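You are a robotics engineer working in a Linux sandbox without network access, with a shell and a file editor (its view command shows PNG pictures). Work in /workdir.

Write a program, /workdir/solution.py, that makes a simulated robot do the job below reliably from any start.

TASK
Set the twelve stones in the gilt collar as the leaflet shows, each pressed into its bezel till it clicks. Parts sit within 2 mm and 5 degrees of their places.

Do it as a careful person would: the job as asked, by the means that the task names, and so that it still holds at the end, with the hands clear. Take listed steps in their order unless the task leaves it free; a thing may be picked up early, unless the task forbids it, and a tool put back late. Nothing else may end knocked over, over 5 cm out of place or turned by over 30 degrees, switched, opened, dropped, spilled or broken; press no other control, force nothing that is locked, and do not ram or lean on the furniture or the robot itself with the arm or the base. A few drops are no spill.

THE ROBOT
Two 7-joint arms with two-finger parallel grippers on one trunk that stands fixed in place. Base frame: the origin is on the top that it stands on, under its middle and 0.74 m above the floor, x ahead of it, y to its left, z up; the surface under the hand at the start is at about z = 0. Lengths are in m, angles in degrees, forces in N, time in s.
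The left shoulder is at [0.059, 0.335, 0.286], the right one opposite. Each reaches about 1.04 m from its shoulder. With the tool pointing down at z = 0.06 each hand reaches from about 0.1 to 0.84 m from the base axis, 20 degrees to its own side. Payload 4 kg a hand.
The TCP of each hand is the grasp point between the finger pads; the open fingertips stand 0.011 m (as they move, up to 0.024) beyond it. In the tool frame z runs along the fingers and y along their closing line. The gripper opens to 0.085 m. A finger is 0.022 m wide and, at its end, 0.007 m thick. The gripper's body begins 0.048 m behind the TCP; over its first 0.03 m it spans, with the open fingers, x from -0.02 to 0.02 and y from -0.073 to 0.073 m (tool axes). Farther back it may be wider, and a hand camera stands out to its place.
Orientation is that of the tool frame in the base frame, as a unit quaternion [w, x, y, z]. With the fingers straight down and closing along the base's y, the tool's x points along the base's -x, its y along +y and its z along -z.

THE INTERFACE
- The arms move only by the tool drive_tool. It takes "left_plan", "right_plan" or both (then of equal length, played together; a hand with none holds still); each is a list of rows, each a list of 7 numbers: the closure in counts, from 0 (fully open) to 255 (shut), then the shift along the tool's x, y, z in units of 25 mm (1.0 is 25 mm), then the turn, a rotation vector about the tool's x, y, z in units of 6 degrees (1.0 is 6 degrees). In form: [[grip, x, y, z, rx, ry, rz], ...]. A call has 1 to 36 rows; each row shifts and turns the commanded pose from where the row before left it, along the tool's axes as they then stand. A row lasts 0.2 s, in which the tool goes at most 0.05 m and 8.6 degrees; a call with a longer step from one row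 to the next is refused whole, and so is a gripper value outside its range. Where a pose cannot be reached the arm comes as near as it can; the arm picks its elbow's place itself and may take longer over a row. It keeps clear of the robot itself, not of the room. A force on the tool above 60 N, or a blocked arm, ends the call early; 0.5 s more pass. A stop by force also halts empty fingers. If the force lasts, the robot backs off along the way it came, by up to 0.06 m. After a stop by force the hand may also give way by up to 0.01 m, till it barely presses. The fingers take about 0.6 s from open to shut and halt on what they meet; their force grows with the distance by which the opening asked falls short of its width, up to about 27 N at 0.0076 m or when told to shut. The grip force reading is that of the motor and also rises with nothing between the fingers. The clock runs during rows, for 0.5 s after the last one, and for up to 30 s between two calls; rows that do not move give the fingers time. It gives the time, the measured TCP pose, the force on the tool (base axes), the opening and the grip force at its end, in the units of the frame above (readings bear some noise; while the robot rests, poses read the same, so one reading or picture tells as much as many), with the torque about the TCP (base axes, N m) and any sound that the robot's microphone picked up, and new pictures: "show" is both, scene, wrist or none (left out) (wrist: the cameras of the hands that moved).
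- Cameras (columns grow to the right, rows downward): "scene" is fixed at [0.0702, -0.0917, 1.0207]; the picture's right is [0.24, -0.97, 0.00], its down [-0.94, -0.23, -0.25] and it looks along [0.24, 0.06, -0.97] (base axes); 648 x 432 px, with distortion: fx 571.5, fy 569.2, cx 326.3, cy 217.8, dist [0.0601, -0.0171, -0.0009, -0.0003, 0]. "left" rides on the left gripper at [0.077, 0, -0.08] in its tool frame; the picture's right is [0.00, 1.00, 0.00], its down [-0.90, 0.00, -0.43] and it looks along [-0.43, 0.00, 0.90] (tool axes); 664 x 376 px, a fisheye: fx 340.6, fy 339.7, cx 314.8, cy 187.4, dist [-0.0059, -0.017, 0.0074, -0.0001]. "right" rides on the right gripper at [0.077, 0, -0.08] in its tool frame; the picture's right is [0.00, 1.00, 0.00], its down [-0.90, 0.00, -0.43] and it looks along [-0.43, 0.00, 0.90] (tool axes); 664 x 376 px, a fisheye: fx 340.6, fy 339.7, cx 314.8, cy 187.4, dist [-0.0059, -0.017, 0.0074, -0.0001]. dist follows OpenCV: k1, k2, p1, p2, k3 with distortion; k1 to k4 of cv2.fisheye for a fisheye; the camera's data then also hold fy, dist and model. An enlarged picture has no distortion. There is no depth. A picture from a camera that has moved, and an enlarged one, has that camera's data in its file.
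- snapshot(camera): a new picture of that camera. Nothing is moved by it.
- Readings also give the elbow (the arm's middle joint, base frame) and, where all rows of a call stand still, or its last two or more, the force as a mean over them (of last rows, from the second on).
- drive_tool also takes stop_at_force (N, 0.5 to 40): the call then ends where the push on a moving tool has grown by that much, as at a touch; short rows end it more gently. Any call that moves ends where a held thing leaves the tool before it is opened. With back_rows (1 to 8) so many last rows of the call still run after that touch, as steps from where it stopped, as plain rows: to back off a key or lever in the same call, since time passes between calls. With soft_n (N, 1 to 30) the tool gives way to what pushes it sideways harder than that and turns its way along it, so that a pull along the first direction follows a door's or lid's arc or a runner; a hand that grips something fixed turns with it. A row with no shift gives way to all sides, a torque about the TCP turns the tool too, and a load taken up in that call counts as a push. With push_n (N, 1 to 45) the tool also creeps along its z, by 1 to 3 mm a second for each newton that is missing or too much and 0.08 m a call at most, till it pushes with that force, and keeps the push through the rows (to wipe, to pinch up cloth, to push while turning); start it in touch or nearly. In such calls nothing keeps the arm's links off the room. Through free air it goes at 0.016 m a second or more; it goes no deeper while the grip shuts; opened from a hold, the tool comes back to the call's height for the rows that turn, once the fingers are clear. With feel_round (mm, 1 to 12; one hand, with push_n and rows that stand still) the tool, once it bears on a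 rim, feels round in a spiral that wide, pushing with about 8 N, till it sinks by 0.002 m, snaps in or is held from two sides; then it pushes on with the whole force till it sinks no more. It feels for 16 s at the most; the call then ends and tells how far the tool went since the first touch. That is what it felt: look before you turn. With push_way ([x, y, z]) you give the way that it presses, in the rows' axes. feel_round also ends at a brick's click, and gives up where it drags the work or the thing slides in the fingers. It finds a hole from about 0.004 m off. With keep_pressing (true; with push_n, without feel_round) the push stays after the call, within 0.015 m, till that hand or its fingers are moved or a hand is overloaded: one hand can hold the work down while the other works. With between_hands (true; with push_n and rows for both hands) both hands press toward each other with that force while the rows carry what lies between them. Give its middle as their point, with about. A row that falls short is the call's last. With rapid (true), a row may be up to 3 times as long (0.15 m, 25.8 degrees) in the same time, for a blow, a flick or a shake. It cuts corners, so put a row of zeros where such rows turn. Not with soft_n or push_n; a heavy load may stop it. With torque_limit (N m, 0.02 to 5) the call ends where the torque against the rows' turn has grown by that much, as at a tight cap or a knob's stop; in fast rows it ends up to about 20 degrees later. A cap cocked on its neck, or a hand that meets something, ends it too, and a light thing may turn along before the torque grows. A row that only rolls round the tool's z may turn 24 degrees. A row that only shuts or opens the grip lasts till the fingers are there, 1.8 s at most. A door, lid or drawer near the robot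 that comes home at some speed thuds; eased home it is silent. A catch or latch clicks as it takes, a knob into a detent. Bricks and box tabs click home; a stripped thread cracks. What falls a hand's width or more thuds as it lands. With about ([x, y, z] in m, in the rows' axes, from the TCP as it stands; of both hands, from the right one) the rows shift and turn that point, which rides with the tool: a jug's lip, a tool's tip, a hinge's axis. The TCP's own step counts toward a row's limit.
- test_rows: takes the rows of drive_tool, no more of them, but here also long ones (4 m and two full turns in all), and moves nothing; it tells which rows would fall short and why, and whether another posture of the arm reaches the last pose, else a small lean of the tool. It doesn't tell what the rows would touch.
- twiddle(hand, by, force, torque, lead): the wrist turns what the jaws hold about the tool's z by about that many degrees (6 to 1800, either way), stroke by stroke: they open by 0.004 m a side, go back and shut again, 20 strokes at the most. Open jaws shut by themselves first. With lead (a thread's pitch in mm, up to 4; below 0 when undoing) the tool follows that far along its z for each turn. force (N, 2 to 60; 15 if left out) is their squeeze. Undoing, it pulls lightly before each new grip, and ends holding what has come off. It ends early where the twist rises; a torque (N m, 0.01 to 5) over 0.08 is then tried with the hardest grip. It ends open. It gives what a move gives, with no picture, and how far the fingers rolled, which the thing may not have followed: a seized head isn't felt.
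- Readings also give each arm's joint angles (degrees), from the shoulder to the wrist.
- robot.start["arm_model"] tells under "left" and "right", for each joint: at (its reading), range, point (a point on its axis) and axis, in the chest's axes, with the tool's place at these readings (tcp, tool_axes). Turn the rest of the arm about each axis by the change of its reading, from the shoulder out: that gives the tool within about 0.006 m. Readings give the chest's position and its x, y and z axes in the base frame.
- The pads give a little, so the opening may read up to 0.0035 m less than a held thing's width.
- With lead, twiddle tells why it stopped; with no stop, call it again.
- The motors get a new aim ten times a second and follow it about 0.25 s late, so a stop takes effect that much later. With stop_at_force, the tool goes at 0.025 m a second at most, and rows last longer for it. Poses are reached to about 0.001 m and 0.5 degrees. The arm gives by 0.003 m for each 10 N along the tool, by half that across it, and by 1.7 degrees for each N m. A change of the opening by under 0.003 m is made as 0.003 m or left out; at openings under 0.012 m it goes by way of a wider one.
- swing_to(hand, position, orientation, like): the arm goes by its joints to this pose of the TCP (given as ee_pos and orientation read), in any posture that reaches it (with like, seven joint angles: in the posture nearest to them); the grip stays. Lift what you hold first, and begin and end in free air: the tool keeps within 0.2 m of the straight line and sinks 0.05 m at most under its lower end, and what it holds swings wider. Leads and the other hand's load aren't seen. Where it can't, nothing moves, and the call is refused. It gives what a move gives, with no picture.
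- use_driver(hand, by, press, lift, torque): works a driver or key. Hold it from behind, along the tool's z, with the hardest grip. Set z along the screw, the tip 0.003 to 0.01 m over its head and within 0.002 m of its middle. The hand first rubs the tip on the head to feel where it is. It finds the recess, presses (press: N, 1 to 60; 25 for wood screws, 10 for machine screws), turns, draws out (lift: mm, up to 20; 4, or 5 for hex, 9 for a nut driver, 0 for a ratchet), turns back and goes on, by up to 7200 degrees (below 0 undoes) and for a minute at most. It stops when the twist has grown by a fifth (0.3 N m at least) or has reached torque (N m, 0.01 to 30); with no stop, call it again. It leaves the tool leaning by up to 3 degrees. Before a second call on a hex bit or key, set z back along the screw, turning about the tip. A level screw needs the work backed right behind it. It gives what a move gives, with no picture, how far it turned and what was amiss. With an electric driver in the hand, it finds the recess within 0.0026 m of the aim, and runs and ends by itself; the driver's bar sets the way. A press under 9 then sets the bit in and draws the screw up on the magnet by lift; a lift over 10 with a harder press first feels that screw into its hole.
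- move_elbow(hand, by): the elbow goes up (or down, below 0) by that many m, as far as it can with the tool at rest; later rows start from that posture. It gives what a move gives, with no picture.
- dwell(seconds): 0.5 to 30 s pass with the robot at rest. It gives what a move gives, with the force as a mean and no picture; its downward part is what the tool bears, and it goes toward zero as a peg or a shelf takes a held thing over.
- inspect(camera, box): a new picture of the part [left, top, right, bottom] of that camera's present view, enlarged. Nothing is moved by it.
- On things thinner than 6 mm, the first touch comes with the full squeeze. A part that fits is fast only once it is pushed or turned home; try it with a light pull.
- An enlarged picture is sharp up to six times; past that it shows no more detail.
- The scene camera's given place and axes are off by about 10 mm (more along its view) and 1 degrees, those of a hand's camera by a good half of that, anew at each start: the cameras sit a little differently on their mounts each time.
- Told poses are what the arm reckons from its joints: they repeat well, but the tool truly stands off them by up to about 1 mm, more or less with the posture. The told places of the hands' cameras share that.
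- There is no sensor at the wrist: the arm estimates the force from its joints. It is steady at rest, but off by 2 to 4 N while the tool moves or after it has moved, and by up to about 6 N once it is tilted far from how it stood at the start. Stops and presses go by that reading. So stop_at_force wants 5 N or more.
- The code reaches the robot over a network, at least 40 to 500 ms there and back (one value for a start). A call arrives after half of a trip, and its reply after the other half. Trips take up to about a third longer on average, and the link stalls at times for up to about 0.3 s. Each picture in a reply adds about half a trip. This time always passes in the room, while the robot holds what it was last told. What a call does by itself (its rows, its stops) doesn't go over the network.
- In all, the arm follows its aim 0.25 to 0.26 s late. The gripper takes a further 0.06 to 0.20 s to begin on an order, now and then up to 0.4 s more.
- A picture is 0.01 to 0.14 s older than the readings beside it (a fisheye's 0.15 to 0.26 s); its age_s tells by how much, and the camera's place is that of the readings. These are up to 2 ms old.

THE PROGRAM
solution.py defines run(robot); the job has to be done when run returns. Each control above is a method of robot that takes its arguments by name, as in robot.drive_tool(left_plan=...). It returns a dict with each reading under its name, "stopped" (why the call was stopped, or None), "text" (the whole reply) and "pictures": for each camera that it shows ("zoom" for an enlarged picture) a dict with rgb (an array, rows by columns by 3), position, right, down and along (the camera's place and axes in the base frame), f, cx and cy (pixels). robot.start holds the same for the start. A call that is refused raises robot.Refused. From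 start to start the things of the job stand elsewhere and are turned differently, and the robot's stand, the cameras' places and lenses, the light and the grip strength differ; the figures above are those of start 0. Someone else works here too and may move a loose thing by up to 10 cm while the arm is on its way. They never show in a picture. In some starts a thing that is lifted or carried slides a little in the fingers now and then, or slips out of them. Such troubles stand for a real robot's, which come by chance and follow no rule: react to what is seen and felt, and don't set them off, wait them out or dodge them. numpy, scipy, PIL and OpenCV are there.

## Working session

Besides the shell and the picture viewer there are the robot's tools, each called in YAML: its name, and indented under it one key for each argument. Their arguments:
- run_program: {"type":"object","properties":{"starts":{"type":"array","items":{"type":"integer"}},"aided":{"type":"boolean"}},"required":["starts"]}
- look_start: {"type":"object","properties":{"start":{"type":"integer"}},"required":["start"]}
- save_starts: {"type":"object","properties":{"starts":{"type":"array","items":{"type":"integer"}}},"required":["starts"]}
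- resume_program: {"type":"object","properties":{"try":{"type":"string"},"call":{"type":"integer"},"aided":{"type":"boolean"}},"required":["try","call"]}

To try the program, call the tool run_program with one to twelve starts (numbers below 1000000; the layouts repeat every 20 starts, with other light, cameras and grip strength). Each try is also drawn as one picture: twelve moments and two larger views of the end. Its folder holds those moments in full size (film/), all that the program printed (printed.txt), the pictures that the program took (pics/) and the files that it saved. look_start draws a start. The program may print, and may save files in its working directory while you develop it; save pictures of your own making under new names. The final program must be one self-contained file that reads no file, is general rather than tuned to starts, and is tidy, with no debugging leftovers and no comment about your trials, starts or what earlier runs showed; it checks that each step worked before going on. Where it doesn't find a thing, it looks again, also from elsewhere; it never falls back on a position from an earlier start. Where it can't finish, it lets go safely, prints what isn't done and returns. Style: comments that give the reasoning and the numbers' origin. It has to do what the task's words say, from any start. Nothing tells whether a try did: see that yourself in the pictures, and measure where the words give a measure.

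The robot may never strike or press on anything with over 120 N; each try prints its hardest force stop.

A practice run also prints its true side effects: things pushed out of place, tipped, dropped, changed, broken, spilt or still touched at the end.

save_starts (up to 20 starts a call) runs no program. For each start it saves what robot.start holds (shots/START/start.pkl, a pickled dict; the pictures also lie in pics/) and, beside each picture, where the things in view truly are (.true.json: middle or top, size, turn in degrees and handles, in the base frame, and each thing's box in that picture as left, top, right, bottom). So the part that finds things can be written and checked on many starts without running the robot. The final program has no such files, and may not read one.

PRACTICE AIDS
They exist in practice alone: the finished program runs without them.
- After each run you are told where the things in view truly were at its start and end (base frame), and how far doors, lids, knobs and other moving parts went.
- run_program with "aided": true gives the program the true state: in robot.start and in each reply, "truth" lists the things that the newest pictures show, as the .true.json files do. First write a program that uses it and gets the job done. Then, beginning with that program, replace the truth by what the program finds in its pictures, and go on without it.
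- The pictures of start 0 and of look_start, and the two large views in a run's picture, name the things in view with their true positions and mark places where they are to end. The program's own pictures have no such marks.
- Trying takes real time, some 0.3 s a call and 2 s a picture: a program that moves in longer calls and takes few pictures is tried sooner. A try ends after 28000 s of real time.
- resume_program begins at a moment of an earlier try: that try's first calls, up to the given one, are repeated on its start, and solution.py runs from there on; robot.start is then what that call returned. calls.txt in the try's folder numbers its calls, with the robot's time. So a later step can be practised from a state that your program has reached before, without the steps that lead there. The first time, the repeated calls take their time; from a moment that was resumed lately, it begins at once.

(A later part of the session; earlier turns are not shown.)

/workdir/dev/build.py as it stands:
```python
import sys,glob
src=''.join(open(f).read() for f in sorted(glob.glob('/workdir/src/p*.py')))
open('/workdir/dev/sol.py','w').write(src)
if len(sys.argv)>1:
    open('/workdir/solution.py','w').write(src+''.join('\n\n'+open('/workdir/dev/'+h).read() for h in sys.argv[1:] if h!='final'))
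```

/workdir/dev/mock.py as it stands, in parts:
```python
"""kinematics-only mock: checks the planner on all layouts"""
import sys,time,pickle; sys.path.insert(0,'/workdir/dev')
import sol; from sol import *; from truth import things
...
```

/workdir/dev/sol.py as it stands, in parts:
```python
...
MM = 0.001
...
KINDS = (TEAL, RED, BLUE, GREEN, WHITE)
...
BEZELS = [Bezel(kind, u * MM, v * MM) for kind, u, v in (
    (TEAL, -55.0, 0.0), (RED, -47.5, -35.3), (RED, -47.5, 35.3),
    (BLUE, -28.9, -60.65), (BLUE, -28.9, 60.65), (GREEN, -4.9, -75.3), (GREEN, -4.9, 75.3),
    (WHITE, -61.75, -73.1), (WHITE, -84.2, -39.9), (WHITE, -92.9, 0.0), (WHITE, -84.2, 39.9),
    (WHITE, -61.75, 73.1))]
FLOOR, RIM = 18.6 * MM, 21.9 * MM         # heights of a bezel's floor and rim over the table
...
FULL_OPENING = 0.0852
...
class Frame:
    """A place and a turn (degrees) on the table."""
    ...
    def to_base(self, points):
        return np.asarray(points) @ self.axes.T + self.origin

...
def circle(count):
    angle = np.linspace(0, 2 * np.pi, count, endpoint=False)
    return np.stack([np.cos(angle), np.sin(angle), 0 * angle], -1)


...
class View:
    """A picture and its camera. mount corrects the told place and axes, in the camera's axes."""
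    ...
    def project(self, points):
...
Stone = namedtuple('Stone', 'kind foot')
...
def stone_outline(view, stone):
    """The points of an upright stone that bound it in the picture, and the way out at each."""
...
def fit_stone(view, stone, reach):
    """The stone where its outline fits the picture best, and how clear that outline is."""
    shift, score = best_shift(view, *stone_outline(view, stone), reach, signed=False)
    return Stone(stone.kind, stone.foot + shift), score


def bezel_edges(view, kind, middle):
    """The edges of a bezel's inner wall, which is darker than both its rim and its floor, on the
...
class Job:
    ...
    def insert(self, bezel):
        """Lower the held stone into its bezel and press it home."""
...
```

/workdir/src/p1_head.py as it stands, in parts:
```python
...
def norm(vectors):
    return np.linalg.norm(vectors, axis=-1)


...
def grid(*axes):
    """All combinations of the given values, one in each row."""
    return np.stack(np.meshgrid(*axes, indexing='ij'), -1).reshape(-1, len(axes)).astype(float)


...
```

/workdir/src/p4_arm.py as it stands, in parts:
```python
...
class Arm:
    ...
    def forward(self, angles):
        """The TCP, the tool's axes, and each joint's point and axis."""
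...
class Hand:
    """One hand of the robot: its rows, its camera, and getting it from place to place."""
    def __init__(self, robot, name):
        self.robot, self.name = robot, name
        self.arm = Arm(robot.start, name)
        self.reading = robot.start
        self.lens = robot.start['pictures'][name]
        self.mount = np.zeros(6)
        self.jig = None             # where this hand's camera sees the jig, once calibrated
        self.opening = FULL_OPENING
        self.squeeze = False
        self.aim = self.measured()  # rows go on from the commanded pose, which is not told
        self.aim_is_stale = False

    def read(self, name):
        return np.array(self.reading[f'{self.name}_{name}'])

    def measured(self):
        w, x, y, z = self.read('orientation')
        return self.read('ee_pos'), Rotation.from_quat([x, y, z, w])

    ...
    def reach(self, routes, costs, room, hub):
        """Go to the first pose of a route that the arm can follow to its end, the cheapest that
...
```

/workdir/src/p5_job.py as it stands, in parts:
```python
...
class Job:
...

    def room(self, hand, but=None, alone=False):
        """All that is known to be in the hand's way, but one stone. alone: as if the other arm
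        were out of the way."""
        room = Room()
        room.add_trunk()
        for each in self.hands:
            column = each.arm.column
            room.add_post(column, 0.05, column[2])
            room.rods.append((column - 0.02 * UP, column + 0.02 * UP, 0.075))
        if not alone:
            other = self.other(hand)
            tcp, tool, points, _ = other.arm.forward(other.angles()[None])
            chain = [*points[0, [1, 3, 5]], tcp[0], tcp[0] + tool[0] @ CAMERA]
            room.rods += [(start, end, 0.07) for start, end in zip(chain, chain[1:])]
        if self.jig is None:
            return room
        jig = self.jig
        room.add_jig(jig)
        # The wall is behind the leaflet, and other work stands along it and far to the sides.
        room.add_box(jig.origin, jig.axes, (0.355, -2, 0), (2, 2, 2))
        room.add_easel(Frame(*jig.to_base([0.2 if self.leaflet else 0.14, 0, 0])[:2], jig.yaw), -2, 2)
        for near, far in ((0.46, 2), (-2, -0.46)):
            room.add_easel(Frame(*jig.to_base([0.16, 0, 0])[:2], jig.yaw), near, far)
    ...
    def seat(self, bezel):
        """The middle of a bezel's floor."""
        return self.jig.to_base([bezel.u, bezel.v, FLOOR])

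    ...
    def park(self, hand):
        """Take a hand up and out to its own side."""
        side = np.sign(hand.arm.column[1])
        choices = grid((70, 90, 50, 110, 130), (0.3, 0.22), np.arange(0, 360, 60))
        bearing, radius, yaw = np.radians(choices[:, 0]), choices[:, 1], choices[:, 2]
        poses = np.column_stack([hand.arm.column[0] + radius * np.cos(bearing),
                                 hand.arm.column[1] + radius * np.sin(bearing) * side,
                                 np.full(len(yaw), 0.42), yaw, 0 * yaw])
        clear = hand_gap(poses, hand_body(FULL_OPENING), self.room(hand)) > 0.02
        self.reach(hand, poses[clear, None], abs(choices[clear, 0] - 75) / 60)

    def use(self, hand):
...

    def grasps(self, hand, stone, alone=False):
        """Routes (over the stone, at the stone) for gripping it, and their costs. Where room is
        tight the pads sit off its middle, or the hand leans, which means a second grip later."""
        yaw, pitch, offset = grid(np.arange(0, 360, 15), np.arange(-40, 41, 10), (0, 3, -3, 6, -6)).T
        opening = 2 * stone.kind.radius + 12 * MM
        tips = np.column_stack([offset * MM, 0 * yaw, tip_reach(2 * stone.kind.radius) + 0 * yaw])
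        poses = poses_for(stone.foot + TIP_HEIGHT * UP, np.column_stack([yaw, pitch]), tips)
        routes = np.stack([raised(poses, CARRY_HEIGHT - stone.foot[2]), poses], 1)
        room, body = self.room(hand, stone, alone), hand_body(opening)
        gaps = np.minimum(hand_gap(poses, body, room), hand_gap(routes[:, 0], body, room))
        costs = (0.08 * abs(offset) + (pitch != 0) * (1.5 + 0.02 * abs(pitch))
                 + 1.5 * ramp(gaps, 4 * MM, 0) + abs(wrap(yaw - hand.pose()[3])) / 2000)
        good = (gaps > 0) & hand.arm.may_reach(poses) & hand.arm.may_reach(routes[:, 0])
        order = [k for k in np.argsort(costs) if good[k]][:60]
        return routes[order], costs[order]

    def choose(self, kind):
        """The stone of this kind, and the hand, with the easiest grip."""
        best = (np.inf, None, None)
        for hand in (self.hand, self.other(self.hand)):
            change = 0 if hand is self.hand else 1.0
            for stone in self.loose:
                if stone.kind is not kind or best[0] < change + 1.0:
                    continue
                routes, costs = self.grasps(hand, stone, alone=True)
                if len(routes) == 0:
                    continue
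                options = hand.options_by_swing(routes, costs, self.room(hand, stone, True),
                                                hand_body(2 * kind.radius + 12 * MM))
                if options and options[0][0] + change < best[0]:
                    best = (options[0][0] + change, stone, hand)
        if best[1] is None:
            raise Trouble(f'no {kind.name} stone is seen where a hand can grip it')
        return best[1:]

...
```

```bash
cd /workdir; python3 - <<'E'
s=open('src/p5_job.py').read()
s=s.replace('''    def room(self, hand, but=None, alone=False):
        """All that is known to be in the hand's way, but one stone. alone: as if the other arm
        were out of the way."""''','''    def room(self, hand, but=None):
        """All that is known to be in the hand's way once it is at work, but one stone."""''')
s=s.replace('''        if not alone:
            other = self.other(hand)
            tcp, tool, points, _ = other.arm.forward(other.angles()[None])
''','''        other = self.other(hand)
        angles = other.parked if other is self.hand else other.angles()
        if angles is not None:
            tcp, tool, points, _ = other.arm.forward(angles[None])
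''')
s=s.replace("def grasps(self, hand, stone, alone=False):","def grasps(self, hand, stone):").replace("self.room(hand, stone, alone)","self.room(hand, stone)").replace("self.grasps(hand, stone, alone=True)","self.grasps(hand, stone)").replace("self.room(hand, stone, True)","self.room(hand, stone)")
s=s.replace("grid((70, 90, 50, 110, 130), (0.3, 0.22), np.arange(0, 360, 60))","grid((90, 70, 110, 130, 50), (0.38, 0.28), np.arange(0, 360, 60))")
s=s.replace("""        self.reach(hand, poses[clear, None], abs(choices[clear, 0] - 75) / 60)
""","""        costs = abs(choices[:, 0] - 90) / 50 + (0.38 - radius) * 4
        self.reach(hand, poses[clear, None], costs[clear])
        hand.parked = hand.angles()
""")
open('src/p5_job.py','w').write(s)
s=open('src/p4_arm.py').read()
s=s.replace("""        self.opening = FULL_OPENING
""","""        self.parked = None          # the arm's angles when it was last out of the way
        self.opening = FULL_OPENING
""")
open('src/p4_arm.py','w').write(s)
E
cat > dev/hook.py <<'E'
# ---- development only: logging
import pickle, sys, traceback
np.set_printoptions(precision=4, suppress=True, linewidth=170)
LOG = []; JOB = []
class Proxy:
    def __init__(s, r): s.r = r; s.start = r.start; s.Refused = r.Refused; s.truth = r.start.get('truth'); s.n = 0
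    def __getattr__(s, name):
        def call(**k):
            fr = [f.name for f in traceback.extract_stack()[:-1] if f.name not in ('call', 'drive', 'follow', 'run', '_run', 'work', '<module>', 'look', 'look_round')][-3:]
            s.n += 1
            try: rep = getattr(s.r, name)(**k)
            except s.Refused as e: print(s.n, 'REFUSED', name, fr, e); raise
            if 'truth' in rep: s.truth = rep['truth']
            if name in ('drive_tool', 'swing_to'):
                h = k.get('hand') or ('left' if 'left_plan' in k else 'right')
                o = {a: b for a, b in k.items() if a in ('push_n', 'stop_at_force', 'feel_round')}
                print(s.n, '%.0f' % rep['time_s'], '/'.join(fr), h[0], 'swing' if name == 'swing_to' else len(k[h + '_plan']), o or '', np.array(rep[h + '_ee_pos']), 'F', rep[h + '_ft_force'], 'w', rep[h + '_width'], rep[h + '_finger_force'],
                      'q', np.round(rep[h + '_joint angles']).astype(int).tolist(), 'STOP ' + rep['stopped'] if rep['stopped'] else '', 'HEARD %s' % rep['heard'] if rep.get('heard') else '', flush=True)
                if 'feel_round' in k: print('    ', [l for l in rep['text'].split('\n') if 'fe' in l[:12] or 'touch' in l])
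            elif name == 'test_rows' and 'short' in rep['text']: print(s.n, 'TEST', rep['text'][:300])
            return rep
        return call
_look = Hand.look
def look(s, box=None):
    v = _look(s, box); j = JOB[0]
    fr = [f.name for f in traceback.extract_stack()[:-1] if f.name != 'look_round'][-1]
    pic = dict(v.picture); pic['rgb'] = cv2.imencode('.png', pic['rgb'])[1]
    p, R = s.measured()
    LOG.append(dict(n=s.robot.n, tag=fr, hand=s.name, pic=pic, mount=s.mount.copy(), p=p, R=R.as_matrix(), opening=s.opening, held=j.held, jig=j.jig.values if j.jig else None,
                    leaflet=j.leaflet.values if j.leaflet else None, truth=s.robot.truth, done=len(j.done), loose=[(t.kind.name, t.foot) for t in j.loose],
                    q={h.name: h.angles() for h in j.hands}))
    return v
Hand.look = look
def spy(owner, name, show):
    f = owner[name] if isinstance(owner, dict) else getattr(owner, name)
    def g(*a, **k):
        r = f(*a, **k); print('   >', name, show(r, *a)); return r
    owner.__setitem__(name, g) if isinstance(owner, dict) else setattr(owner, name, g)
G = globals()
spy(G, 'fit_mount', lambda r, *a: (r[0] * 1000, r[1].values, r[2]))
spy(G, 'find_leaflet', lambda r, *a: (r[0].values, r[1]))
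spy(G, 'measure_felt', lambda r, *a: r and r[0].mean())
spy(G, 'best_shift', lambda r, *a: (r[0][:2] * 1000, round(r[1], 2)))
spy(Job, 'see_in_hand', lambda r, *a: r * 1000)
spy(Job, 'choose', lambda r, *a: (r[0].kind.name, r[0].foot, r[1].name))
spy(Job, 'foot_height', lambda r, *a: round((r - FLOOR) * 1000, 2))
_run = run
_init = Job.__init__
def init(s, robot): _init(s, robot); JOB.append(s)
Job.__init__ = init
def run(robot):
    try: _run(Proxy(robot))
    finally: pickle.dump((LOG, {k: v for k, v in robot.start.items()}), open('log.pkl', 'wb'))
E
cat > dev/aid.py <<'E'
def note_stones(s, view, middle, half):
    for t in s.robot.truth:
        for k in KINDS:
            if t['name'] == k.name + ' stone':
                foot = np.array([*t['centre'][:2], t['foot_top_z'][0]])
                if t['tilt'] > 5: print('   TILTED', t)
                if any(norm(s.seat(b) - foot) < 0.005 for b in s.done): continue
                if norm((foot - middle)[:2]) > half * 1.2: continue
                s.loose = [e for e in s.loose if norm(e.foot - foot) > 0.01] + [Stone(k, foot)]
Job.note_stones = note_stones
E
python3 dev/build.py hook.py aid.py; export OMP_NUM_THREADS=1; timeout 570 python3 dev/mock.py 4 > tmp/o1 2>&1 & timeout 570 python3 dev/mock.py 11; wait; cat tmp/o1
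```

```text
Trying again: the left arm finds no clear way to [ 0.16  -0.291  0.075].
Trying again: the left arm finds no clear way to [ 0.16  -0.291  0.075].
Trying again: the left arm finds no clear way to [ 0.16  -0.291  0.075].
Trying again: the left arm finds no clear way to [ 0.16  -0.291  0.075].
Trying again: the left arm finds no clear way to [ 0.16  -0.291  0.075].
Trying again: the left arm finds no clear way to [ 0.16  -0.291  0.075].
Trying again: the left arm finds no clear way to [ 0.16  -0.291  0.075].
Trying again: the left arm finds no clear way to [ 0.16  -0.291  0.075].
STOP a blue stone could not be set
11 4 sim 217 swings 3 cpu 51 l l-10 l r r
Trying again: the right arm finds no clear way to [0.212 0.211 0.076].
Trying again: the right arm finds no clear way to [0.212 0.211 0.076].
Trying again: the right arm finds no clear way to [0.212 0.211 0.076].
Trying again: the right arm finds no clear way to [0.212 0.211 0.076].
Trying again: the right arm finds no clear way to [0.212 0.211 0.076].
Trying again: the right arm finds no clear way to [0.212 0.211 0.076].
Trying again: the right arm finds no clear way to [0.212 0.211 0.076].
Trying again: the right arm finds no clear way to [0.212 0.211 0.076].
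STOP a blue stone could not be set
4 4 sim 213 swings 4 cpu 46 r-20 r l l lo6
```

run_program:
  starts: [0]
  aided: true

```text
start 0: the program ran to its end; ended at 612 s after 285 calls; force stops 0; side effects: none; picture: runs/007_start0/film.png
truly, at the start (base frame, m): teal stone middle [0.297, -0.332, 0.009], turned -15.0 degrees; red stone middle [0.476, -0.336, 0.009], turned -23.0 degrees; blue stone middle [0.169, 0.156, 0.008], turned 24.0 degrees; green stone middle [0.323, 0.287, 0.008], turned 3.0 degrees; red stone middle [0.185, -0.155, 0.009], turned 129.0 degrees; blue stone middle [0.373, -0.195, 0.008], turned 179.0 degrees; green stone middle [0.305, 0.164, 0.008], turned -36.0 degrees; white stone middle [0.24, 0.247, 0.007], turned 58.0 degrees; white stone middle [0.498, 0.165, 0.007], turned -138.0 degrees; white stone middle [0.328, -0.184, 0.007], turned -151.0 degrees; white stone middle [0.177, -0.291, 0.007], turned 1.0 degrees; white stone middle [0.471, 0.119, 0.007], turned -5.0 degrees; leaflet middle [0.598, -0.094, 0.133], turned -91.0 degrees; scrap tray middle [0.34, -0.49, 0.012], turned -90.0 degrees; green bead stock jar middle [0.63, 0.37, 0.054], turned -94.0 degrees; gilt collar middle [0.333, -0.01, 0.019], turned -90.0 degrees
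truly, at the end (base frame, m): teal stone middle [0.277, -0.011, 0.028], turned 31.0 degrees; red stone middle [0.284, 0.025, 0.028], turned -55.0 degrees; blue stone middle [0.304, -0.071, 0.027], turned 26.0 degrees; green stone middle [0.328, -0.086, 0.027], turned 105.0 degrees; red stone middle [0.285, -0.046, 0.028], turned 159.0 degrees; blue stone middle [0.302, 0.05, 0.027], turned -76.0 degrees; green stone middle [0.326, 0.065, 0.027], turned -156.0 degrees; white stone middle [0.271, -0.084, 0.026], turned -47.0 degrees; white stone middle [0.248, -0.051, 0.026], turned -168.0 degrees; white stone middle [0.239, -0.011, 0.026], turned 120.0 degrees; white stone middle [0.177, -0.291, 0.007], turned 1.0 degrees; white stone middle [0.247, 0.029, 0.026], turned 10.0 degrees; brass finial middle [0.31, -0.69, 0.158], turned -90.0 degrees; silver fluted bead middle [0.31, -0.69, 0.141], turned -90.0 degrees; orange faceted bead middle [0.31, -0.69, 0.128], turned -90.0 degrees
  
   > choose ('white', array([ 0.177, -0.291,  0.   ]), 'left')
275 585 park/reach/reach r 36  [ 0.0791 -0.6355  0.4199] F [1.4, 2.1, -0.6] w 0.0196 0.1 q [-48, -2, 37, 88, 2, 94, 106]  
276 586 park/reach/reach r 3  [ 0.06   -0.7096  0.4196] F [1.1, 1.5, -0.2] w 0.0196 0.0 q [-55, 10, 44, 77, -7, 96, 98]  
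277 588 pick/open_to/rest l 1  [0.0598 0.7102 0.4199] F [1.1, 0.7, -1.1] w 0.0268 0.0 q [-37, 16, 74, 78, -15, 98, -132]  
Trying again: the left arm finds no clear way to [ 0.179 -0.295  0.075].
   > choose ('white', array([ 0.177, -0.291,  0.   ]), 'left')
278 591 pick/open_to/rest l 1  [0.0598 0.7102 0.4199] F [1.1, 0.8, -1.1] w 0.0268 0.0 q [-37, 16, 74, 78, -15, 98, -132]  
Trying again: the left arm finds no clear way to [ 0.179 -0.295  0.075].
   > choose ('white', array([ 0.177, -0.291,  0.   ]), 'left')
279 594 pick/open_to/rest l 1  [0.0598 0.7102 0.4199] F [1.1, 0.8, -1.1] w 0.0268 0.1 q [-37, 16, 74, 78, -15, 98, -132]  
Trying again: the left arm finds no clear way to [ 0.179 -0.295  0.075].
   > choose ('white', array([ 0.177, -0.291,  0.   ]), 'left')
280 597 pick/open_to/rest l 1  [0.0598 0.7102 0.4199] F [1.2, 0.7, -1.1] w 0.0268 0.1 q [-37, 16, 74, 78, -15, 98, -132]  
Trying again: the left arm finds no clear way to [ 0.179 -0.295  0.075].
   > choose ('white', array([ 0.177, -0.291,  0.   ]), 'left')
281 600 pick/open_to/rest l 1  [0.0598 0.7102 0.4199] F [1.2, 0.8, -1.1] w 0.0268 0.1 q [-37, 16, 74, 78, -15, 98, -132]  
Trying again: the left arm finds no clear way to [ 0.179 -0.295  0.075].
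   > choose ('white', array([ 0.177, -0.291,  0.   ]), 'left')
282 603 pick/open_to/rest l 1  [0.0598 0.7102 0.4199] F [1.2, 0.8, -1.0] w 0.0268 0.1 q [-37, 16, 74, 78, -15, 98, -132]  
Trying again: the left arm finds no clear way to [ 0.179 -0.295  0.075].
   > choose ('white', array([ 0.177, -0.291,  0.   ]), 'left')
283 606 pick/open_to/rest l 1  [0.0598 0.7102 0.4199] F [1.2, 0.8, -1.0] w 0.0268 0.1 q [-37, 16, 74, 78, -15, 98, -132]  
Trying again: the left arm finds no clear way to [ 0.179 -0.295  0.075].
   > choose ('white', array([ 0.177, -0.291,  0.   ]), 'left')
284 609 pick/open_to/rest l 1  [0.0598 0.7102 0.4199] F [1.1, 0.8, -1.0] w 0.0268 0.1 q [-37, 16, 74, 78, -15, 98, -132]  
Trying again: the left arm finds no clear way to [ 0.179 -0.295  0.075].
Stopped: a white stone could not be set.
285 612 finish/rise/move l 5  [0.0597 0.7101 0.5003] F [0.5, 0.4, -0.9] w 0.0268 0.1 q [-46, 18, 72, 59, -19, 114, -131]  
Not set: white.
```

```bash
cd /workdir; head -130 runs/007_start0/printed.txt | cut -c1-200; grep -c . runs/007_start0/printed.txt; grep -E "HEARD|foot_height|best_shift|see_in" runs/007_start0/printed.txt | cut -c1-150 | tail -45
```

```text
1 3 locate_jig/rise/move r 6  [ 0.4699 -0.2726  0.3691] F [0.9, 0.5, -0.2] w 0.0852 0.1 q [-38, 35, -85, 78, 35, 97, 139]  
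2 5 locate_jig/rise/move l 5  [0.413  0.2014 0.397 ] F [0.9, 1.2, 0.0] w 0.0852 0.1 q [-11, 11, -39, 80, 7, 91, 153]  
4 12 park/reach/reach l 25  [0.0594 0.7095 0.4201] F [-0.6, -0.3, 0.7] w 0.0852 0.1 q [-70, 9, 26, 76, -4, 95, 95]  
5 13 calibrate/open_to/rest r 1  [ 0.4699 -0.2727  0.3689] F [1.0, 0.4, -0.2] w 0.0852 0.0 q [-38, 35, -85, 78, 35, 97, 139]  
7 17 aim_camera/reach/reach r 12  [ 0.3439 -0.0124  0.2123] F [2.3, 2.5, -0.1] w 0.0852 0.1 q [4, 50, -70, 83, 28, 84, 107]  
   > measure_felt 0.9895833333333334
   > fit_mount (array([-0.004 , -0.1148,  1.2707, -3.2381,  1.2706,  0.1107]), array([ 0.333 , -0.0111,  0.03  ]), 0.07762038553045791)
10 22 aim_camera/reach/reach r 11  [ 0.3124 -0.0441  0.1791] F [0.8, 1.2, 0.9] w 0.0852 0.1 q [0, 48, -84, 108, 51, 74, 140]  
   > measure_felt 1.0
   > fit_mount (array([ 2.3967, -0.2278,  1.3453, -3.202 ,  1.817 , -0.3229]), array([ 0.3329, -0.0085,  0.037 ]), 0.1176400426732164)
13 30 aim_camera/reach/reach r 27  [ 0.3171 -0.0373  0.2104] F [1.5, 0.7, -0.7] w 0.0852 0.1 q [-2, 8, -49, 128, 0, 23, 15]  
   > measure_felt 1.0
   > fit_mount (array([ 1.7178, -0.819 ,  1.1868, -5.5026,  1.6473,  3.3393]), array([ 0.3334, -0.0091, -0.1383]), 0.33075905511114523)
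16 34 aim_camera/reach/reach r 9  [ 0.3614 -0.0044  0.1919] F [2.5, 2.7, -0.8] w 0.0852 0.1 q [36, 24, -19, 100, 13, 54, -50]  
   > measure_felt 0.9583333333333334
   > fit_mount (array([ 1.2908, -1.558 ,  1.0795, -7.4944,  2.4489, -1.0108]), array([ 0.3333, -0.0093,  0.1133]), 0.39746321051205147)
19 42 aim_camera/reach/reach r 29  [ 0.3817 -0.009   0.375 ] F [-0.1, 0.8, 1.3] w 0.0852 0.0 q [14, 21, -56, 78, 29, 85, 112]  
   > find_leaflet (array([ 0.503 , -0.095 , -0.8867]), np.float32(0.631965))
21 44 survey/open_to/rest r 1  [ 0.3817 -0.009   0.375 ] F [-0.7, 0.3, 0.6] w 0.0852 0.2 q [14, 21, -56, 78, 29, 85, 112]  
23 48 look_from/reach/reach r 10  [ 0.4372 -0.2091  0.2534] F [-0.9, 2.4, 0.2] w 0.0852 0.0 q [-18, 36, -55, 85, 20, 87, 141]  
26 52 look_from/reach/reach r 7  [ 0.2169 -0.1896  0.2529] F [0.9, 0.9, -0.5] w 0.0852 0.1 q [-39, 5, -72, 118, -3, 73, 147]  
29 56 look_from/reach/reach r 10  [0.2164 0.1704 0.2515] F [1.7, 0.7, -0.7] w 0.0852 0.0 q [42, 45, -50, 66, 18, 84, 95]  
32 63 look_from/reach/reach r 25  [0.3297 0.1905 0.2521] F [1.1, 1.7, -0.3] w 0.0852 0.0 q [72, 36, 5, 68, 12, 71, -72]  
   > choose ('teal', array([ 0.297, -0.332,  0.   ]), 'left')
35 74 park/reach/reach r 31  [ 0.1924 -0.6879  0.4195] F [2.0, 1.6, -0.4] w 0.0852 0.1 q [54, -29, 87, 77, 30, 103, -141]  
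36 75 calibrate/open_to/rest l 1  [0.0593 0.7095 0.4201] F [-0.3, 0.0, 0.2] w 0.0852 0.0 q [-70, 9, 26, 77, -4, 95, 95]  
38 83 aim_camera/reach/reach l 32  [ 0.3085 -0.0093  0.2115] F [-0.5, 1.4, 0.6] w 0.0852 0.1 q [11, 40, -65, 93, 29, 73, 99]  
   > measure_felt 1.0
   > fit_mount (array([  0.0029,   0.5545,  -2.1106,   2.1413, -12.671 ,  -1.5425]), array([ 0.3339, -0.0112, -0.2676]), 0.16458522053613545)
41 88 aim_camera/reach/reach l 11  [0.3146 0.0224 0.1791] F [0.1, 0.4, 0.5] w 0.0852 0.0 q [4, 46, -79, 105, 48, 72, 143]  
   > measure_felt 1.0
   > fit_mount (array([  2.5864,   0.0934,  -2.2147,   1.9787, -14.6289,  -3.1359]), array([ 0.3335, -0.0093, -0.1727]), 0.1288350291902289)
44 96 aim_camera/reach/reach l 27  [0.3167 0.0198 0.2103] F [0.9, 1.0, -1.0] w 0.0852 0.2 q [9, 9, -40, 126, 2, 23, 11]  
   > measure_felt 1.0
   > fit_mount (array([  2.1472,   0.2001,  -2.3683,   2.9829, -13.4459,  -5.9008]), array([ 0.3332, -0.0092, -0.0233]), 0.16148020705134297)
47 100 aim_camera/reach/reach l 9  [ 0.3613 -0.0134  0.1911] F [1.5, 0.7, 0.6] w 0.0852 0.1 q [42, 25, -12, 99, 10, 54, -49]  
   > measure_felt 0.9583333333333334
   > fit_mount (array([  1.5707,  -0.2636,  -2.3822,   1.8361, -11.5256, -10.3388]), array([ 0.3331, -0.0092,  0.2407]), 0.20433072967029153)
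49 103 pick/open_to/rest l 1  [ 0.3609 -0.0134  0.1919] F [1.5, 0.4, 0.3] w 0.0416 0.0 q [42, 25, -12, 99, 10, 54, -49]  
50 108 reach/reach/swing l swing  [ 0.2971 -0.3324  0.0744] F [-0.5, 0.4, 0.0] w 0.0416 0.0 q [69, 70, -7, 30, 7, 81, -57]  
53 111 go_over/reach/reach l 3  [ 0.297  -0.3325  0.0748] F [-0.6, 0.4, -0.1] w 0.0416 0.1 q [69, 70, -7, 30, 7, 81, -57]  
54 114 fill/pick/move l 10 {'stop_at_force': 8} [ 0.2967 -0.3316  0.0285] F [-0.5, 0.6, 0.7] w 0.0416 0.1 q [69, 72, -7, 33, 7, 75, -57]  
55 115 pick/shut/rest l 1  [ 0.2971 -0.3318  0.0293] F [-0.4, 0.7, 1.0] w 0.03 26.7 q [69, 72, -7, 33, 7, 75, -57]  
   > best_shift (array([0.75, 0.35]), 0.57)
   > see_in_hand [ 0.5887 -0.5329 29.3   ]
57 117 fill/pick/move l 3  [ 0.2968 -0.3314  0.0747] F [-0.1, 1.1, -1.0] w 0.03 26.8 q [69, 69, -7, 30, 6, 81, -57]  
59 123 carry_to/reach/reach l 17  [ 0.2562 -0.022   0.0754] F [-0.8, -0.6, -0.1] w 0.03 27.2 q [64, 32, 5, 113, -4, 35, -87]  
   > best_shift (array([2.45, 1.45]), 0.48)
61 125 _run_code/fill/insert l 5  [ 0.2799 -0.0092  0.0567] F [0.2, 1.0, 1.4] w 0.03 26.6 q [60, 34, 4, 114, -5, 32, -83]  
62 127 fill/insert/move l 10 {'stop_at_force': 6} [ 0.2801 -0.009   0.0523] F [-0.1, 1.6, 2.0] w 0.03 27.0 q [60, 35, 4, 114, -5, 31, -82] STOP stopped in row 6 (left hand): the force on the tool chan
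   > foot_height 4.4
63 136 fill/insert/rest l 8 {'push_n': 10, 'feel_round': 3} [ 0.2763 -0.0081  0.0498] F [0.6, 0.3, 0.0] w 0.03 26.7 q [59, 34, 4, 116, -6, 28, -81] STOP stopped in row 8 (left hand): it sank and bears
     ['the left tool went since the first touch: [-0.0034, 0.0018, -0.0012]']
64 139 insert/press/rest l 8 {'push_n': 15} [ 0.2765 -0.0085  0.0482] F [-1.2, 3.3, 15.3] w 0.03 27.1 q [59, 35, 4, 116, -6, 28, -81]  HEARD snap
65 140 fill/insert/press l 2  [ 0.2765 -0.0085  0.0482] F [1.6, 1.2, 3.7] w 0.03 26.3 q [59, 35, 4, 116, -6, 28, -81]  
66 142 insert/open_to/rest l 1  [ 0.2762 -0.008   0.0466] F [0.2, 0.6, 0.7] w 0.0348 0.1 q [59, 35, 4, 116, -6, 28, -81]  
67 143 insert/rise/move l 2  [ 0.2759 -0.008   0.0869] F [-0.7, 1.1, -0.9] w 0.0348 0.0 q [61, 30, 5, 113, -5, 36, -82]  
   > choose ('red', array([ 0.185, -0.155,  0.   ]), 'left')
68 146 pick/open_to/rest l 1  [ 0.2758 -0.0079  0.087 ] F [-0.7, 1.2, -0.4] w 0.0376 0.0 q [61, 30, 5, 113, -5, 36, -82]  
70 149 go_over/reach/reach l 7  [ 0.1843 -0.1553  0.0751] F [-0.8, 2.0, 1.1] w 0.0376 0.1 q [79, 41, 6, 93, -6, 46, -100]  
73 152 go_over/reach/reach l 2  [ 0.1846 -0.1552  0.0756] F [-0.8, 1.7, 0.7] w 0.0376 0.0 q [79, 41, 6, 93, -6, 46, -100]  
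74 155 fill/pick/move l 10 {'stop_at_force': 8} [ 0.1843 -0.1545  0.0293] F [0.5, 0.4, 1.8] w 0.0376 0.1 q [79, 46, 6, 95, -6, 40, -100]  
75 157 pick/shut/rest l 1  [ 0.1843 -0.1544  0.0294] F [0.3, 0.4, 2.1] w 0.0248 26.6 q [79, 45, 6, 95, -6, 40, -100]  
   > best_shift (array([1.2, 0.9]), 0.56)
   > see_in_hand [ 1.6816 -0.179  29.4074]
77 159 fill/pick/move l 3  [ 0.1845 -0.1547  0.0757] F [-0.8, -0.2, -0.8] w 0.0248 26.8 q [80, 41, 7, 93, -6, 46, -101]  
79 162 carry_to/reach/reach l 9  [ 0.2754 -0.0637  0.0758] F [-1.5, 0.3, -0.2] w 0.0248 26.7 q [71, 36, 14, 105, -13, 41, -110]  
   > best_shift (array([-2.8,  0.3]), 0.39)
81 164 _run_code/fill/insert l 4  [ 0.2816 -0.0461  0.0569] F [0.0, 0.3, 0.5] w 0.0248 26.1 q [68, 37, 13, 108, -14, 37, -107]  
82 167 fill/insert/move l 10 {'stop_at_force': 6} [ 0.2823 -0.0465  0.0524] F [0.7, 1.6, 0.9] w 0.0248 26.9 q [68, 38, 13, 108, -14, 36, -107] STOP stopped in row 8 (left hand): the force on the tool 
   > foot_height 4.39
83 178 fill/insert/rest l 8 {'push_n': 10, 'feel_round': 3} [ 0.287  -0.0452  0.0498] F [-1.5, 0.5, 0.2] w 0.0248 26.5 q [67, 38, 13, 107, -14, 36, -105] STOP stopped in row 8 (left hand): it sank and
     ['the left tool went since the first touch: [0.0048, 0.0012, -0.0026]']
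84 181 insert/press/rest l 8 {'push_n': 15} [ 0.2868 -0.0456  0.0482] F [-3.8, 4.6, 15.7] w 0.0248 26.4 q [67, 39, 13, 107, -14, 36, -105]  HEARD snap
85 182 fill/insert/press l 2  [ 0.2868 -0.0456  0.0482] F [-2.3, 1.9, 5.2] w 0.0248 27.0 q [67, 39, 13, 107, -14, 36, -105]  
86 184 insert/open_to/rest l 1  [ 0.2868 -0.0456  0.0481] F [-1.4, 0.7, 0.2] w 0.0296 0.0 q [67, 39, 13, 107, -14, 36, -105]  
87 185 insert/rise/move l 2  [ 0.287  -0.0448  0.0859] F [0.5, -0.2, -1.4] w 0.0296 0.0 q [69, 34, 15, 106, -13, 41, -107]  
   > choose ('red', array([ 0.476, -0.336,  0.   ]), 'right')
88 193 reach/reach/swing l swing  [0.0598 0.7102 0.4199] F [1.3, 1.1, -1.2] w 0.0296 0.0 q [-37, 16, 74, 78, -16, 98, -132]  
89 195 pick/open_to/rest r 1  [ 0.1925 -0.6872  0.4194] F [1.3, 1.8, -0.5] w 0.0368 0.1 q [54, -29, 87, 77, 30, 103, -141]  
90 200 reach/reach/swing r swing  [ 0.4761 -0.336   0.0749] F [2.1, 2.6, 1.3] w 0.0368 0.1 q [14, 34, 22, 111, -20, 39, -70]  
Trying again: the red stone is no longer where it was.
92 202 survey/open_to/rest r 1  [ 0.4762 -0.3356  0.0752] F [1.9, 2.5, 1.2] w 0.0852 0.1 q [15, 34, 22, 111, -20, 39, -70]  
94 208 look_from/reach/reach r 19  [ 0.33   -0.2089  0.2525] F [1.6, 1.6, 0.9] w 0.0852 0.0 q [40, -7, 7, 126, 12, 49, -40]  
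   > choose ('red', array([ 0.401, -0.39 ,  0.   ]), 'right')
96 211 pick/open_to/rest r 1  [ 0.3302 -0.2092  0.2524] F [1.8, 1.5, 1.0] w 0.0372 0.0 q [40, -7, 7, 126, 12, 49, -40]  
98 215 go_over/reach/reach r 11  [ 0.4007 -0.3907  0.0752] F [0.0, 1.1, 0.8] w 0.0372 0.2 q [8, 28, 25, 124, -22, 31, 3]  
101 219 go_over/reach/reach r 2  [ 0.4005 -0.3902  0.0752] F [0.1, 0.8, 0.7] w 0.0372 0.1 q [8, 28, 24, 124, -22, 31, 3]  
102 221 fill/pick/move r 10 {'stop_at_force': 8} [ 0.4001 -0.3901  0.0286] F [0.7, 0.7, 0.5] w 0.0372 0.1 q [3, 35, 18, 126, -28, 22, 8]  
103 223 pick/shut/rest r 1  [ 0.4007 -0.39    0.0292] F [0.7, 0.6, 1.3] w 0.0248 27.4 q [3, 35, 18, 126, -28, 23, 8]  
   > best_shift (array([ 1.45, -1.05]), 0.56)
   > see_in_hand [ 2.0859  0.1838 29.1961]
105 225 fill/pick/move r 3  [ 0.4013 -0.3897  0.0755] F [3.1, 1.8, 0.4] w 0.0248 26.7 q [7, 28, 24, 124, -22, 32, 3]  
107 232 carry_to/reach/reach r 25  [0.2746 0.0457 0.0764] F [0.6, 2.7, -0.5] w 0.0248 26.6 q [85, 38, 37, 108, -33, 44, -89]  
   > best_shift (array([-1.25,  1.85]), 0.31)
109 234 _run_code/fill/insert r 4  [0.2839 0.0292 0.0576] F [1.2, 3.2, 1.2] w 0.0248 27.0 q [82, 39, 35, 111, -34, 40, -85]  
110 236 fill/insert/move r 11 {'stop_at_force': 6} [0.2844 0.0301 0.0521] F [1.1, 2.6, 0.9] w 0.0248 26.7 q [81, 40, 34, 111, -35, 40, -85] STOP stopped in row 9 (right hand): the force on the tool ch
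   > foot_height 4.3
111 251 fill/insert/rest r 8 {'push_n': 10, 'feel_round': 3} [0.2852 0.0238 0.0493] F [-2.0, 0.9, 0.5] w 0.0248 26.9 q [79, 40, 33, 112, -35, 38, -83] STOP stopped in row 8 (right hand): it sank and b
     ['the right tool went since the first touch: [0.0011, -0.0061, -0.0029]']
112 254 insert/press/rest r 8 {'push_n': 15} [0.2855 0.0245 0.0477] F [-3.6, -1.9, 13.7] w 0.0248 26.4 q [79, 40, 33, 112, -36, 38, -83]  HEARD snap
113 255 fill/insert/press r 2  [0.2854 0.0244 0.0477] F [-2.3, -0.1, 4.9] w 0.0248 26.9 q [79, 40, 33, 112, -36, 38, -83]  
114 256 insert/open_to/rest r 1  [0.2854 0.0243 0.0476] F [-1.3, 0.8, -0.8] w 0.0296 0.1 q [79, 40, 33, 112, -36, 38, -83]  
115 258 insert/rise/move r 2  [0.2858 0.0235 0.0857] F [0.4, 1.5, 0.9] w 0.0296 0.1 q [81, 36, 36, 111, -31, 44, -87]  
   > choose ('blue', array([0.169, 0.156, 0.   ]), 'right')
116 260 pick/open_to/rest r 1  [0.286  0.0235 0.0853] F [0.5, 1.5, 1.0] w 0.0328 0.1 q [81, 36, 36, 111, -31, 44, -87]  
118 263 go_over/reach/reach r 7  [0.1696 0.1565 0.0746] F [1.3, 1.2, -0.8] w 0.0328 0.1 q [97, 44, 32, 95, -28, 50, -98]  
121 267 go_over/reach/reach r 3  [0.1696 0.1563 0.0749] F [0.6, 1.2, -0.5] w 0.0328 0.1 q [97, 44, 32, 95, -28, 50, -98]  
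122 269 fill/pick/move r 10 {'stop_at_force': 8} [0.1688 0.1566 0.0288] F [1.8, 1.4, 0.8] w 0.0328 0.1 q [95, 48, 29, 96, -31, 44, -96]  
123 271 pick/shut/rest r 1  [0.1687 0.1568 0.0292] F [1.8, 1.6, 1.0] w 0.0208 27.1 q [95, 48, 29, 96, -31, 44, -96]  
   > best_shift (array([ 0.8 , -1.15]), 0.53)
   > see_in_hand [ 2.157   0.2468 29.2   ]
125 273 fill/pick/move r 3  [0.169  0.1557 0.0757] F [1.5, 1.1, 0.0] w 0.0208 26.9 q [98, 44, 33, 95, -29, 50, -98]  
127 277 carry_to/reach/reach r 15  [ 0.2921 -0.0577  0.0754] F [1.6, 2.2, 0.3] w 0.0208 26.9 q [72, 30, 30, 122, -27, 34, -67]  
   > best_shift (array([-0.7 ,  0.75]), 0.28)
129 280 _run_code/fill/insert r 4  [ 0.3027 -0.0684  0.0563] F [-0.1, 1.7, -0.7] w 0.0208 27.0 q [67, 33, 28, 123, -30, 30, -62]  
130 282 fill/insert/move r 10 {'stop_at_force': 6} [ 0.3024 -0.0677  0.0523] F [1.0, 3.3, 0.3] w 0.0208 26.7 q [67, 33, 27, 123, -30, 30, -62] STOP stopped in row 6 (right hand): the force on the tool
   > foot_height 4.5
131 290 fill/insert/rest r 8 {'push_n': 10, 'feel_round': 3} [ 0.3011 -0.0716  0.0496] F [1.7, 3.8, 0.0] w 0.0208 27.1 q [67, 33, 26, 126, -31, 26, -62] STOP stopped in row 8 (right hand): it sank and
     ['the right tool went since the first touch: [-0.0014, -0.0041, -0.0028]']
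132 292 insert/press/rest r 8 {'push_n': 15} [ 0.3012 -0.0709  0.0475] F [-0.8, 2.1, 14.3] w 0.0208 27.1 q [66, 33, 26, 125, -32, 26, -61]  HEARD snap
133 294 fill/insert/press r 2  [ 0.3012 -0.0709  0.0475] F [0.0, 3.5, 7.1] w 0.0208 26.7 q [66, 33, 26, 125, -31, 26, -62]  
134 296 insert/open_to/rest r 1  [ 0.3012 -0.0709  0.0475] F [1.8, 2.0, -1.7] w 0.0256 0.0 q [67, 33, 26, 125, -31, 26, -62]  
135 297 insert/rise/move r 2  [ 0.3018 -0.0723  0.0851] F [0.7, 4.0, -0.4] w 0.0256 0.0 q [71, 29, 32, 123, -26, 35, -66]  
   > choose ('blue', array([ 0.373, -0.195,  0.   ]), 'right')
136 299 pick/open_to/rest r 1  [ 0.3018 -0.0723  0.0851] F [0.8, 3.8, -0.3] w 0.0328 0.1 q [71, 29, 32, 123, -25, 35, -67]  
138 302 go_over/reach/reach r 5  [ 0.3725 -0.195   0.0762] F [0.1, 0.5, -0.1] w 0.0328 0.1 q [48, 29, 33, 125, -29, 33, -53]  
141 306 go_over/reach/reach r 3  [ 0.3723 -0.1946  0.0762] F [0.1, 0.6, 0.0] w 0.0328 0.0 q [48, 29, 33, 126, -29, 33, -53]  
142 308 fill/pick/move r 10 {'stop_at_force': 8} [ 0.3726 -0.1945  0.0297] F [1.0, 2.0, 1.9] w 0.0328 0.0 q [42, 36, 25, 127, -36, 24, -47]  
143 310 pick/shut/rest r 1  [ 0.3729 -0.1944  0.0299] F [1.1, 2.2, 2.2] w 0.0208 27.1 q [42, 35, 25, 127, -36, 24, -47]  
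288
   > best_shift (array([ 1.45, -1.05]), 0.56)
   > see_in_hand [ 2.0859  0.1838 29.1961]
   > best_shift (array([-1.25,  1.85]), 0.31)
   > foot_height 4.3
112 254 insert/press/rest r 8 {'push_n': 15} [0.2855 0.0245 0.0477] F [-3.6, -1.9, 13.7] w 0.0248 26.4 q [79, 40, 33, 112, -36, 38, -83]  HEARD snap
   > best_shift (array([ 0.8 , -1.15]), 0.53)
   > see_in_hand [ 2.157   0.2468 29.2   ]
   > best_shift (array([-0.7 ,  0.75]), 0.28)
   > foot_height 4.5
132 292 insert/press/rest r 8 {'push_n': 15} [ 0.3012 -0.0709  0.0475] F [-0.8, 2.1, 14.3] w 0.0208 27.1 q [66, 33, 26, 125, -32, 26, -61]  HEARD snap
   > best_shift (array([-0.2, -1.3]), 0.56)
   > see_in_hand [ 1.4601  0.825  29.9065]
   > best_shift (array([2.4 , 1.35]), 0.34)
   > foot_height 4.09
152 334 insert/press/rest r 8 {'push_n': 15} [0.3036 0.0528 0.049 ] F [-0.7, -2.4, 13.6] w 0.0208 26.7 q [60, 40, 4, 103, -4, 39, -8]  HEARD snap
   > best_shift (array([1.7, 1.1]), 0.54)
   > see_in_hand [ 2.1574  0.4341 29.7912]
   > best_shift (array([-1.45,  1.45]), 0.74)
   > foot_height 1.71
171 367 insert/press/rest r 8 {'push_n': 15} [ 0.3284 -0.0841  0.0489] F [-3.9, -1.6, 16.4] w 0.0176 26.3 q [27, 35, -21, 121, 25, 29, 83]  HEARD snap
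   > best_shift (array([-1.25,  1.55]), 0.55)
   > see_in_hand [ 2.0951  0.7132 30.9907]
   > best_shift (array([0.15, 1.6 ]), 0.39)
   > foot_height 1.51
190 399 insert/press/rest r 8 {'push_n': 15} [0.3264 0.0667 0.0497] F [-1.4, -2.2, 14.2] w 0.018 26.3 q [61, 41, 8, 100, -8, 40, -19]  HEARD snap
   > best_shift (array([1.25, 0.1 ]), 0.55)
   > see_in_hand [ 1.2129  0.5366 29.5027]
   > best_shift (array([-0.85,  0.85]), 0.35)
   > foot_height 3.0
210 439 insert/press/rest r 8 {'push_n': 15} [ 0.2686 -0.0841  0.0471] F [-0.4, -0.7, 13.8] w 0.0148 27.0 q [71, 32, 29, 131, -37, 24, -87]  HEARD sna
   > best_shift (array([ 0.6, -1.8]), 0.61)
   > see_in_hand [ 1.5158  0.3835 29.1916]
   > best_shift (array([-2.5 , -0.15]), 0.37)
   > foot_height 4.2
231 486 insert/press/rest r 8 {'push_n': 25} [ 0.25   -0.05    0.0479] F [-2.4, -2.5, 24.0] w 0.0148 26.9 q [79, 34, 33, 126, -38, 31, -106]  HEARD sn
   > best_shift (array([-0.5, -0.5]), 0.53)
   > see_in_hand [ 0.5    0.5   29.701]
   > best_shift (array([-0.2 , -0.05]), 0.62)
   > foot_height 1.8
250 520 insert/press/rest r 8 {'push_n': 15} [ 0.2401 -0.0104  0.0489] F [-3.4, -0.4, 17.0] w 0.0148 26.9 q [36, 38, -34, 120, 39, 33, 81]  HEARD snap
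   > best_shift (array([1.05, 1.7 ]), 0.47)
   > see_in_hand [-1.6548  1.372  30.5065]
   > best_shift (array([-0.35, -0.85]), 0.51)
   > foot_height 4.19
270 570 insert/press/rest r 8 {'push_n': 15} [0.2476 0.0297 0.0494] F [0.9, 3.0, 15.5] w 0.0148 27.2 q [34, 44, -43, 113, 46, 41, 105]  HEARD snap
```

View /workdir/runs/007_start0/film.png

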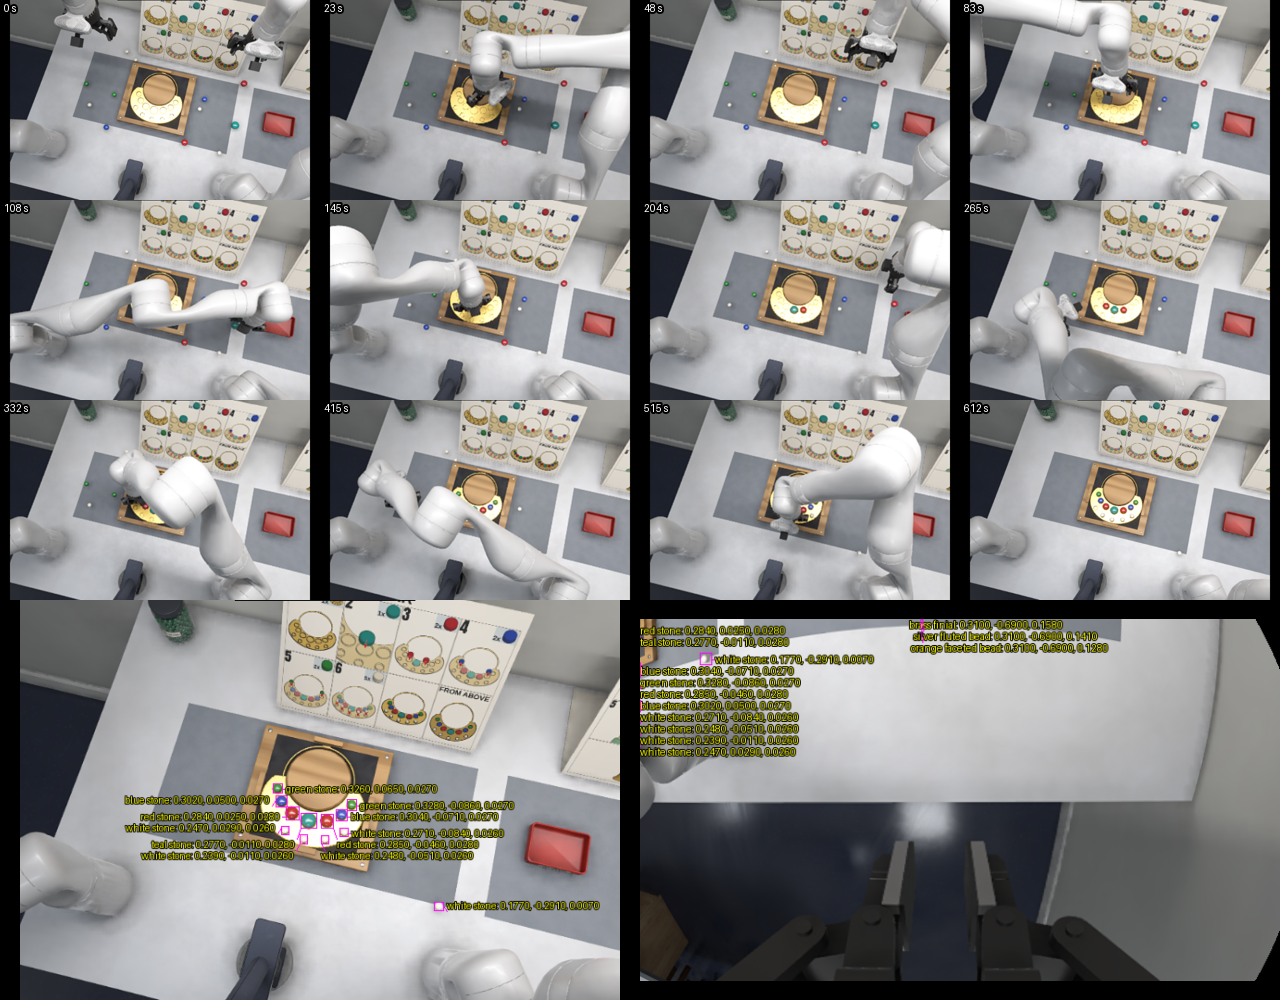

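```bash
cd /workdir; cat > dev/lg.py <<'E'
import sys,pickle,glob; sys.path.insert(0,'/workdir/dev')
from sol import *
np.set_printoptions(precision=3,suppress=True,linewidth=170)
KN={k.name:k for k in KINDS}
def load(run,*tags):
    f=glob.glob(f'/workdir/runs/{int(run):03d}_*/log.pkl')[0]; L,st=pickle.load(open(f,'rb')); out=[]
    for e in L:
        if tags and e['tag'] not in tags: continue
        e['pic']=dict(e['pic'],rgb=cv2.imdecode(e['pic']['rgb'],1)); e['view']=View(e['pic'],e['mount']); e['J']=Frame(*e['jig']) if e['jig'] is not None else None; e['run']=run; e['start']=st
        out.append(e)
    return out
def dots(im,uv,c,r=1.3):
    for u,v in uv:
        if abs(u)<5000 and abs(v)<5000: cv2.circle(im,(int(u*16),int(v*16)),int(r*16),c,-1,cv2.LINE_AA,4)
def text(im,s,y=22,sc=.7):
    cv2.putText(im,s,(4,y),0,sc,(0,0,0),4); cv2.putText(im,s,(4,y),0,sc,(255,255,0),1)
def mont(ims,cols,name='a',size=500,h=None):
    h=h or size
    ims=[cv2.resize(i,(size,h),interpolation=cv2.INTER_AREA) for i in ims]
    while len(ims)%cols: ims.append(ims[0]*0)
    cv2.imwrite(f'/workdir/tmp/{name}.png',np.vstack([np.hstack(ims[i:i+cols]) for i in range(0,len(ims),cols)])[:,:,::-1])
def tstones(e):
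    return [(Stone(KN[t['name'].split()[0]],np.array([*t['centre'][:2],t['foot_top_z'][0]])),t) for t in e['truth'] or [] if t['name'].endswith(' stone')]
E
cat > tmp/t2.py <<'E'
import sys; sys.path.insert(0,'/workdir/dev')
from lg import *
ims=[]
for e in load(7,'see_bezel'):
    v=e['view']; b=BEZELS[e['done']]; seat=e['J'].to_base([b.u,b.v,FLOOR]); im=v.rgb.copy()
    p,br=bezel_edges(v,b.kind,seat); dots(im,v.project(p),(0,0,255))
    ims.append(im)
mont(ims,4)
ims=[]
for e in load(7,'see_in_hand'):
    v=e['view']; b=BEZELS[e['done']]; im=v.rgb.copy()
    s=min((s for s,t in tstones(e)),key=lambda s:norm(s.foot-e['p']))
    s2,sc=fit_stone(v,s,3*MM); dots(im,v.project(stone_outline(v,s2)[0]),(0,255,0),2); text(im,str((s2.foot-s.foot)@e['R']*1000))
    ims.append(im)
mont(ims,4,'b')
E
python3 tmp/t2.py
```

```text
(no output)
```

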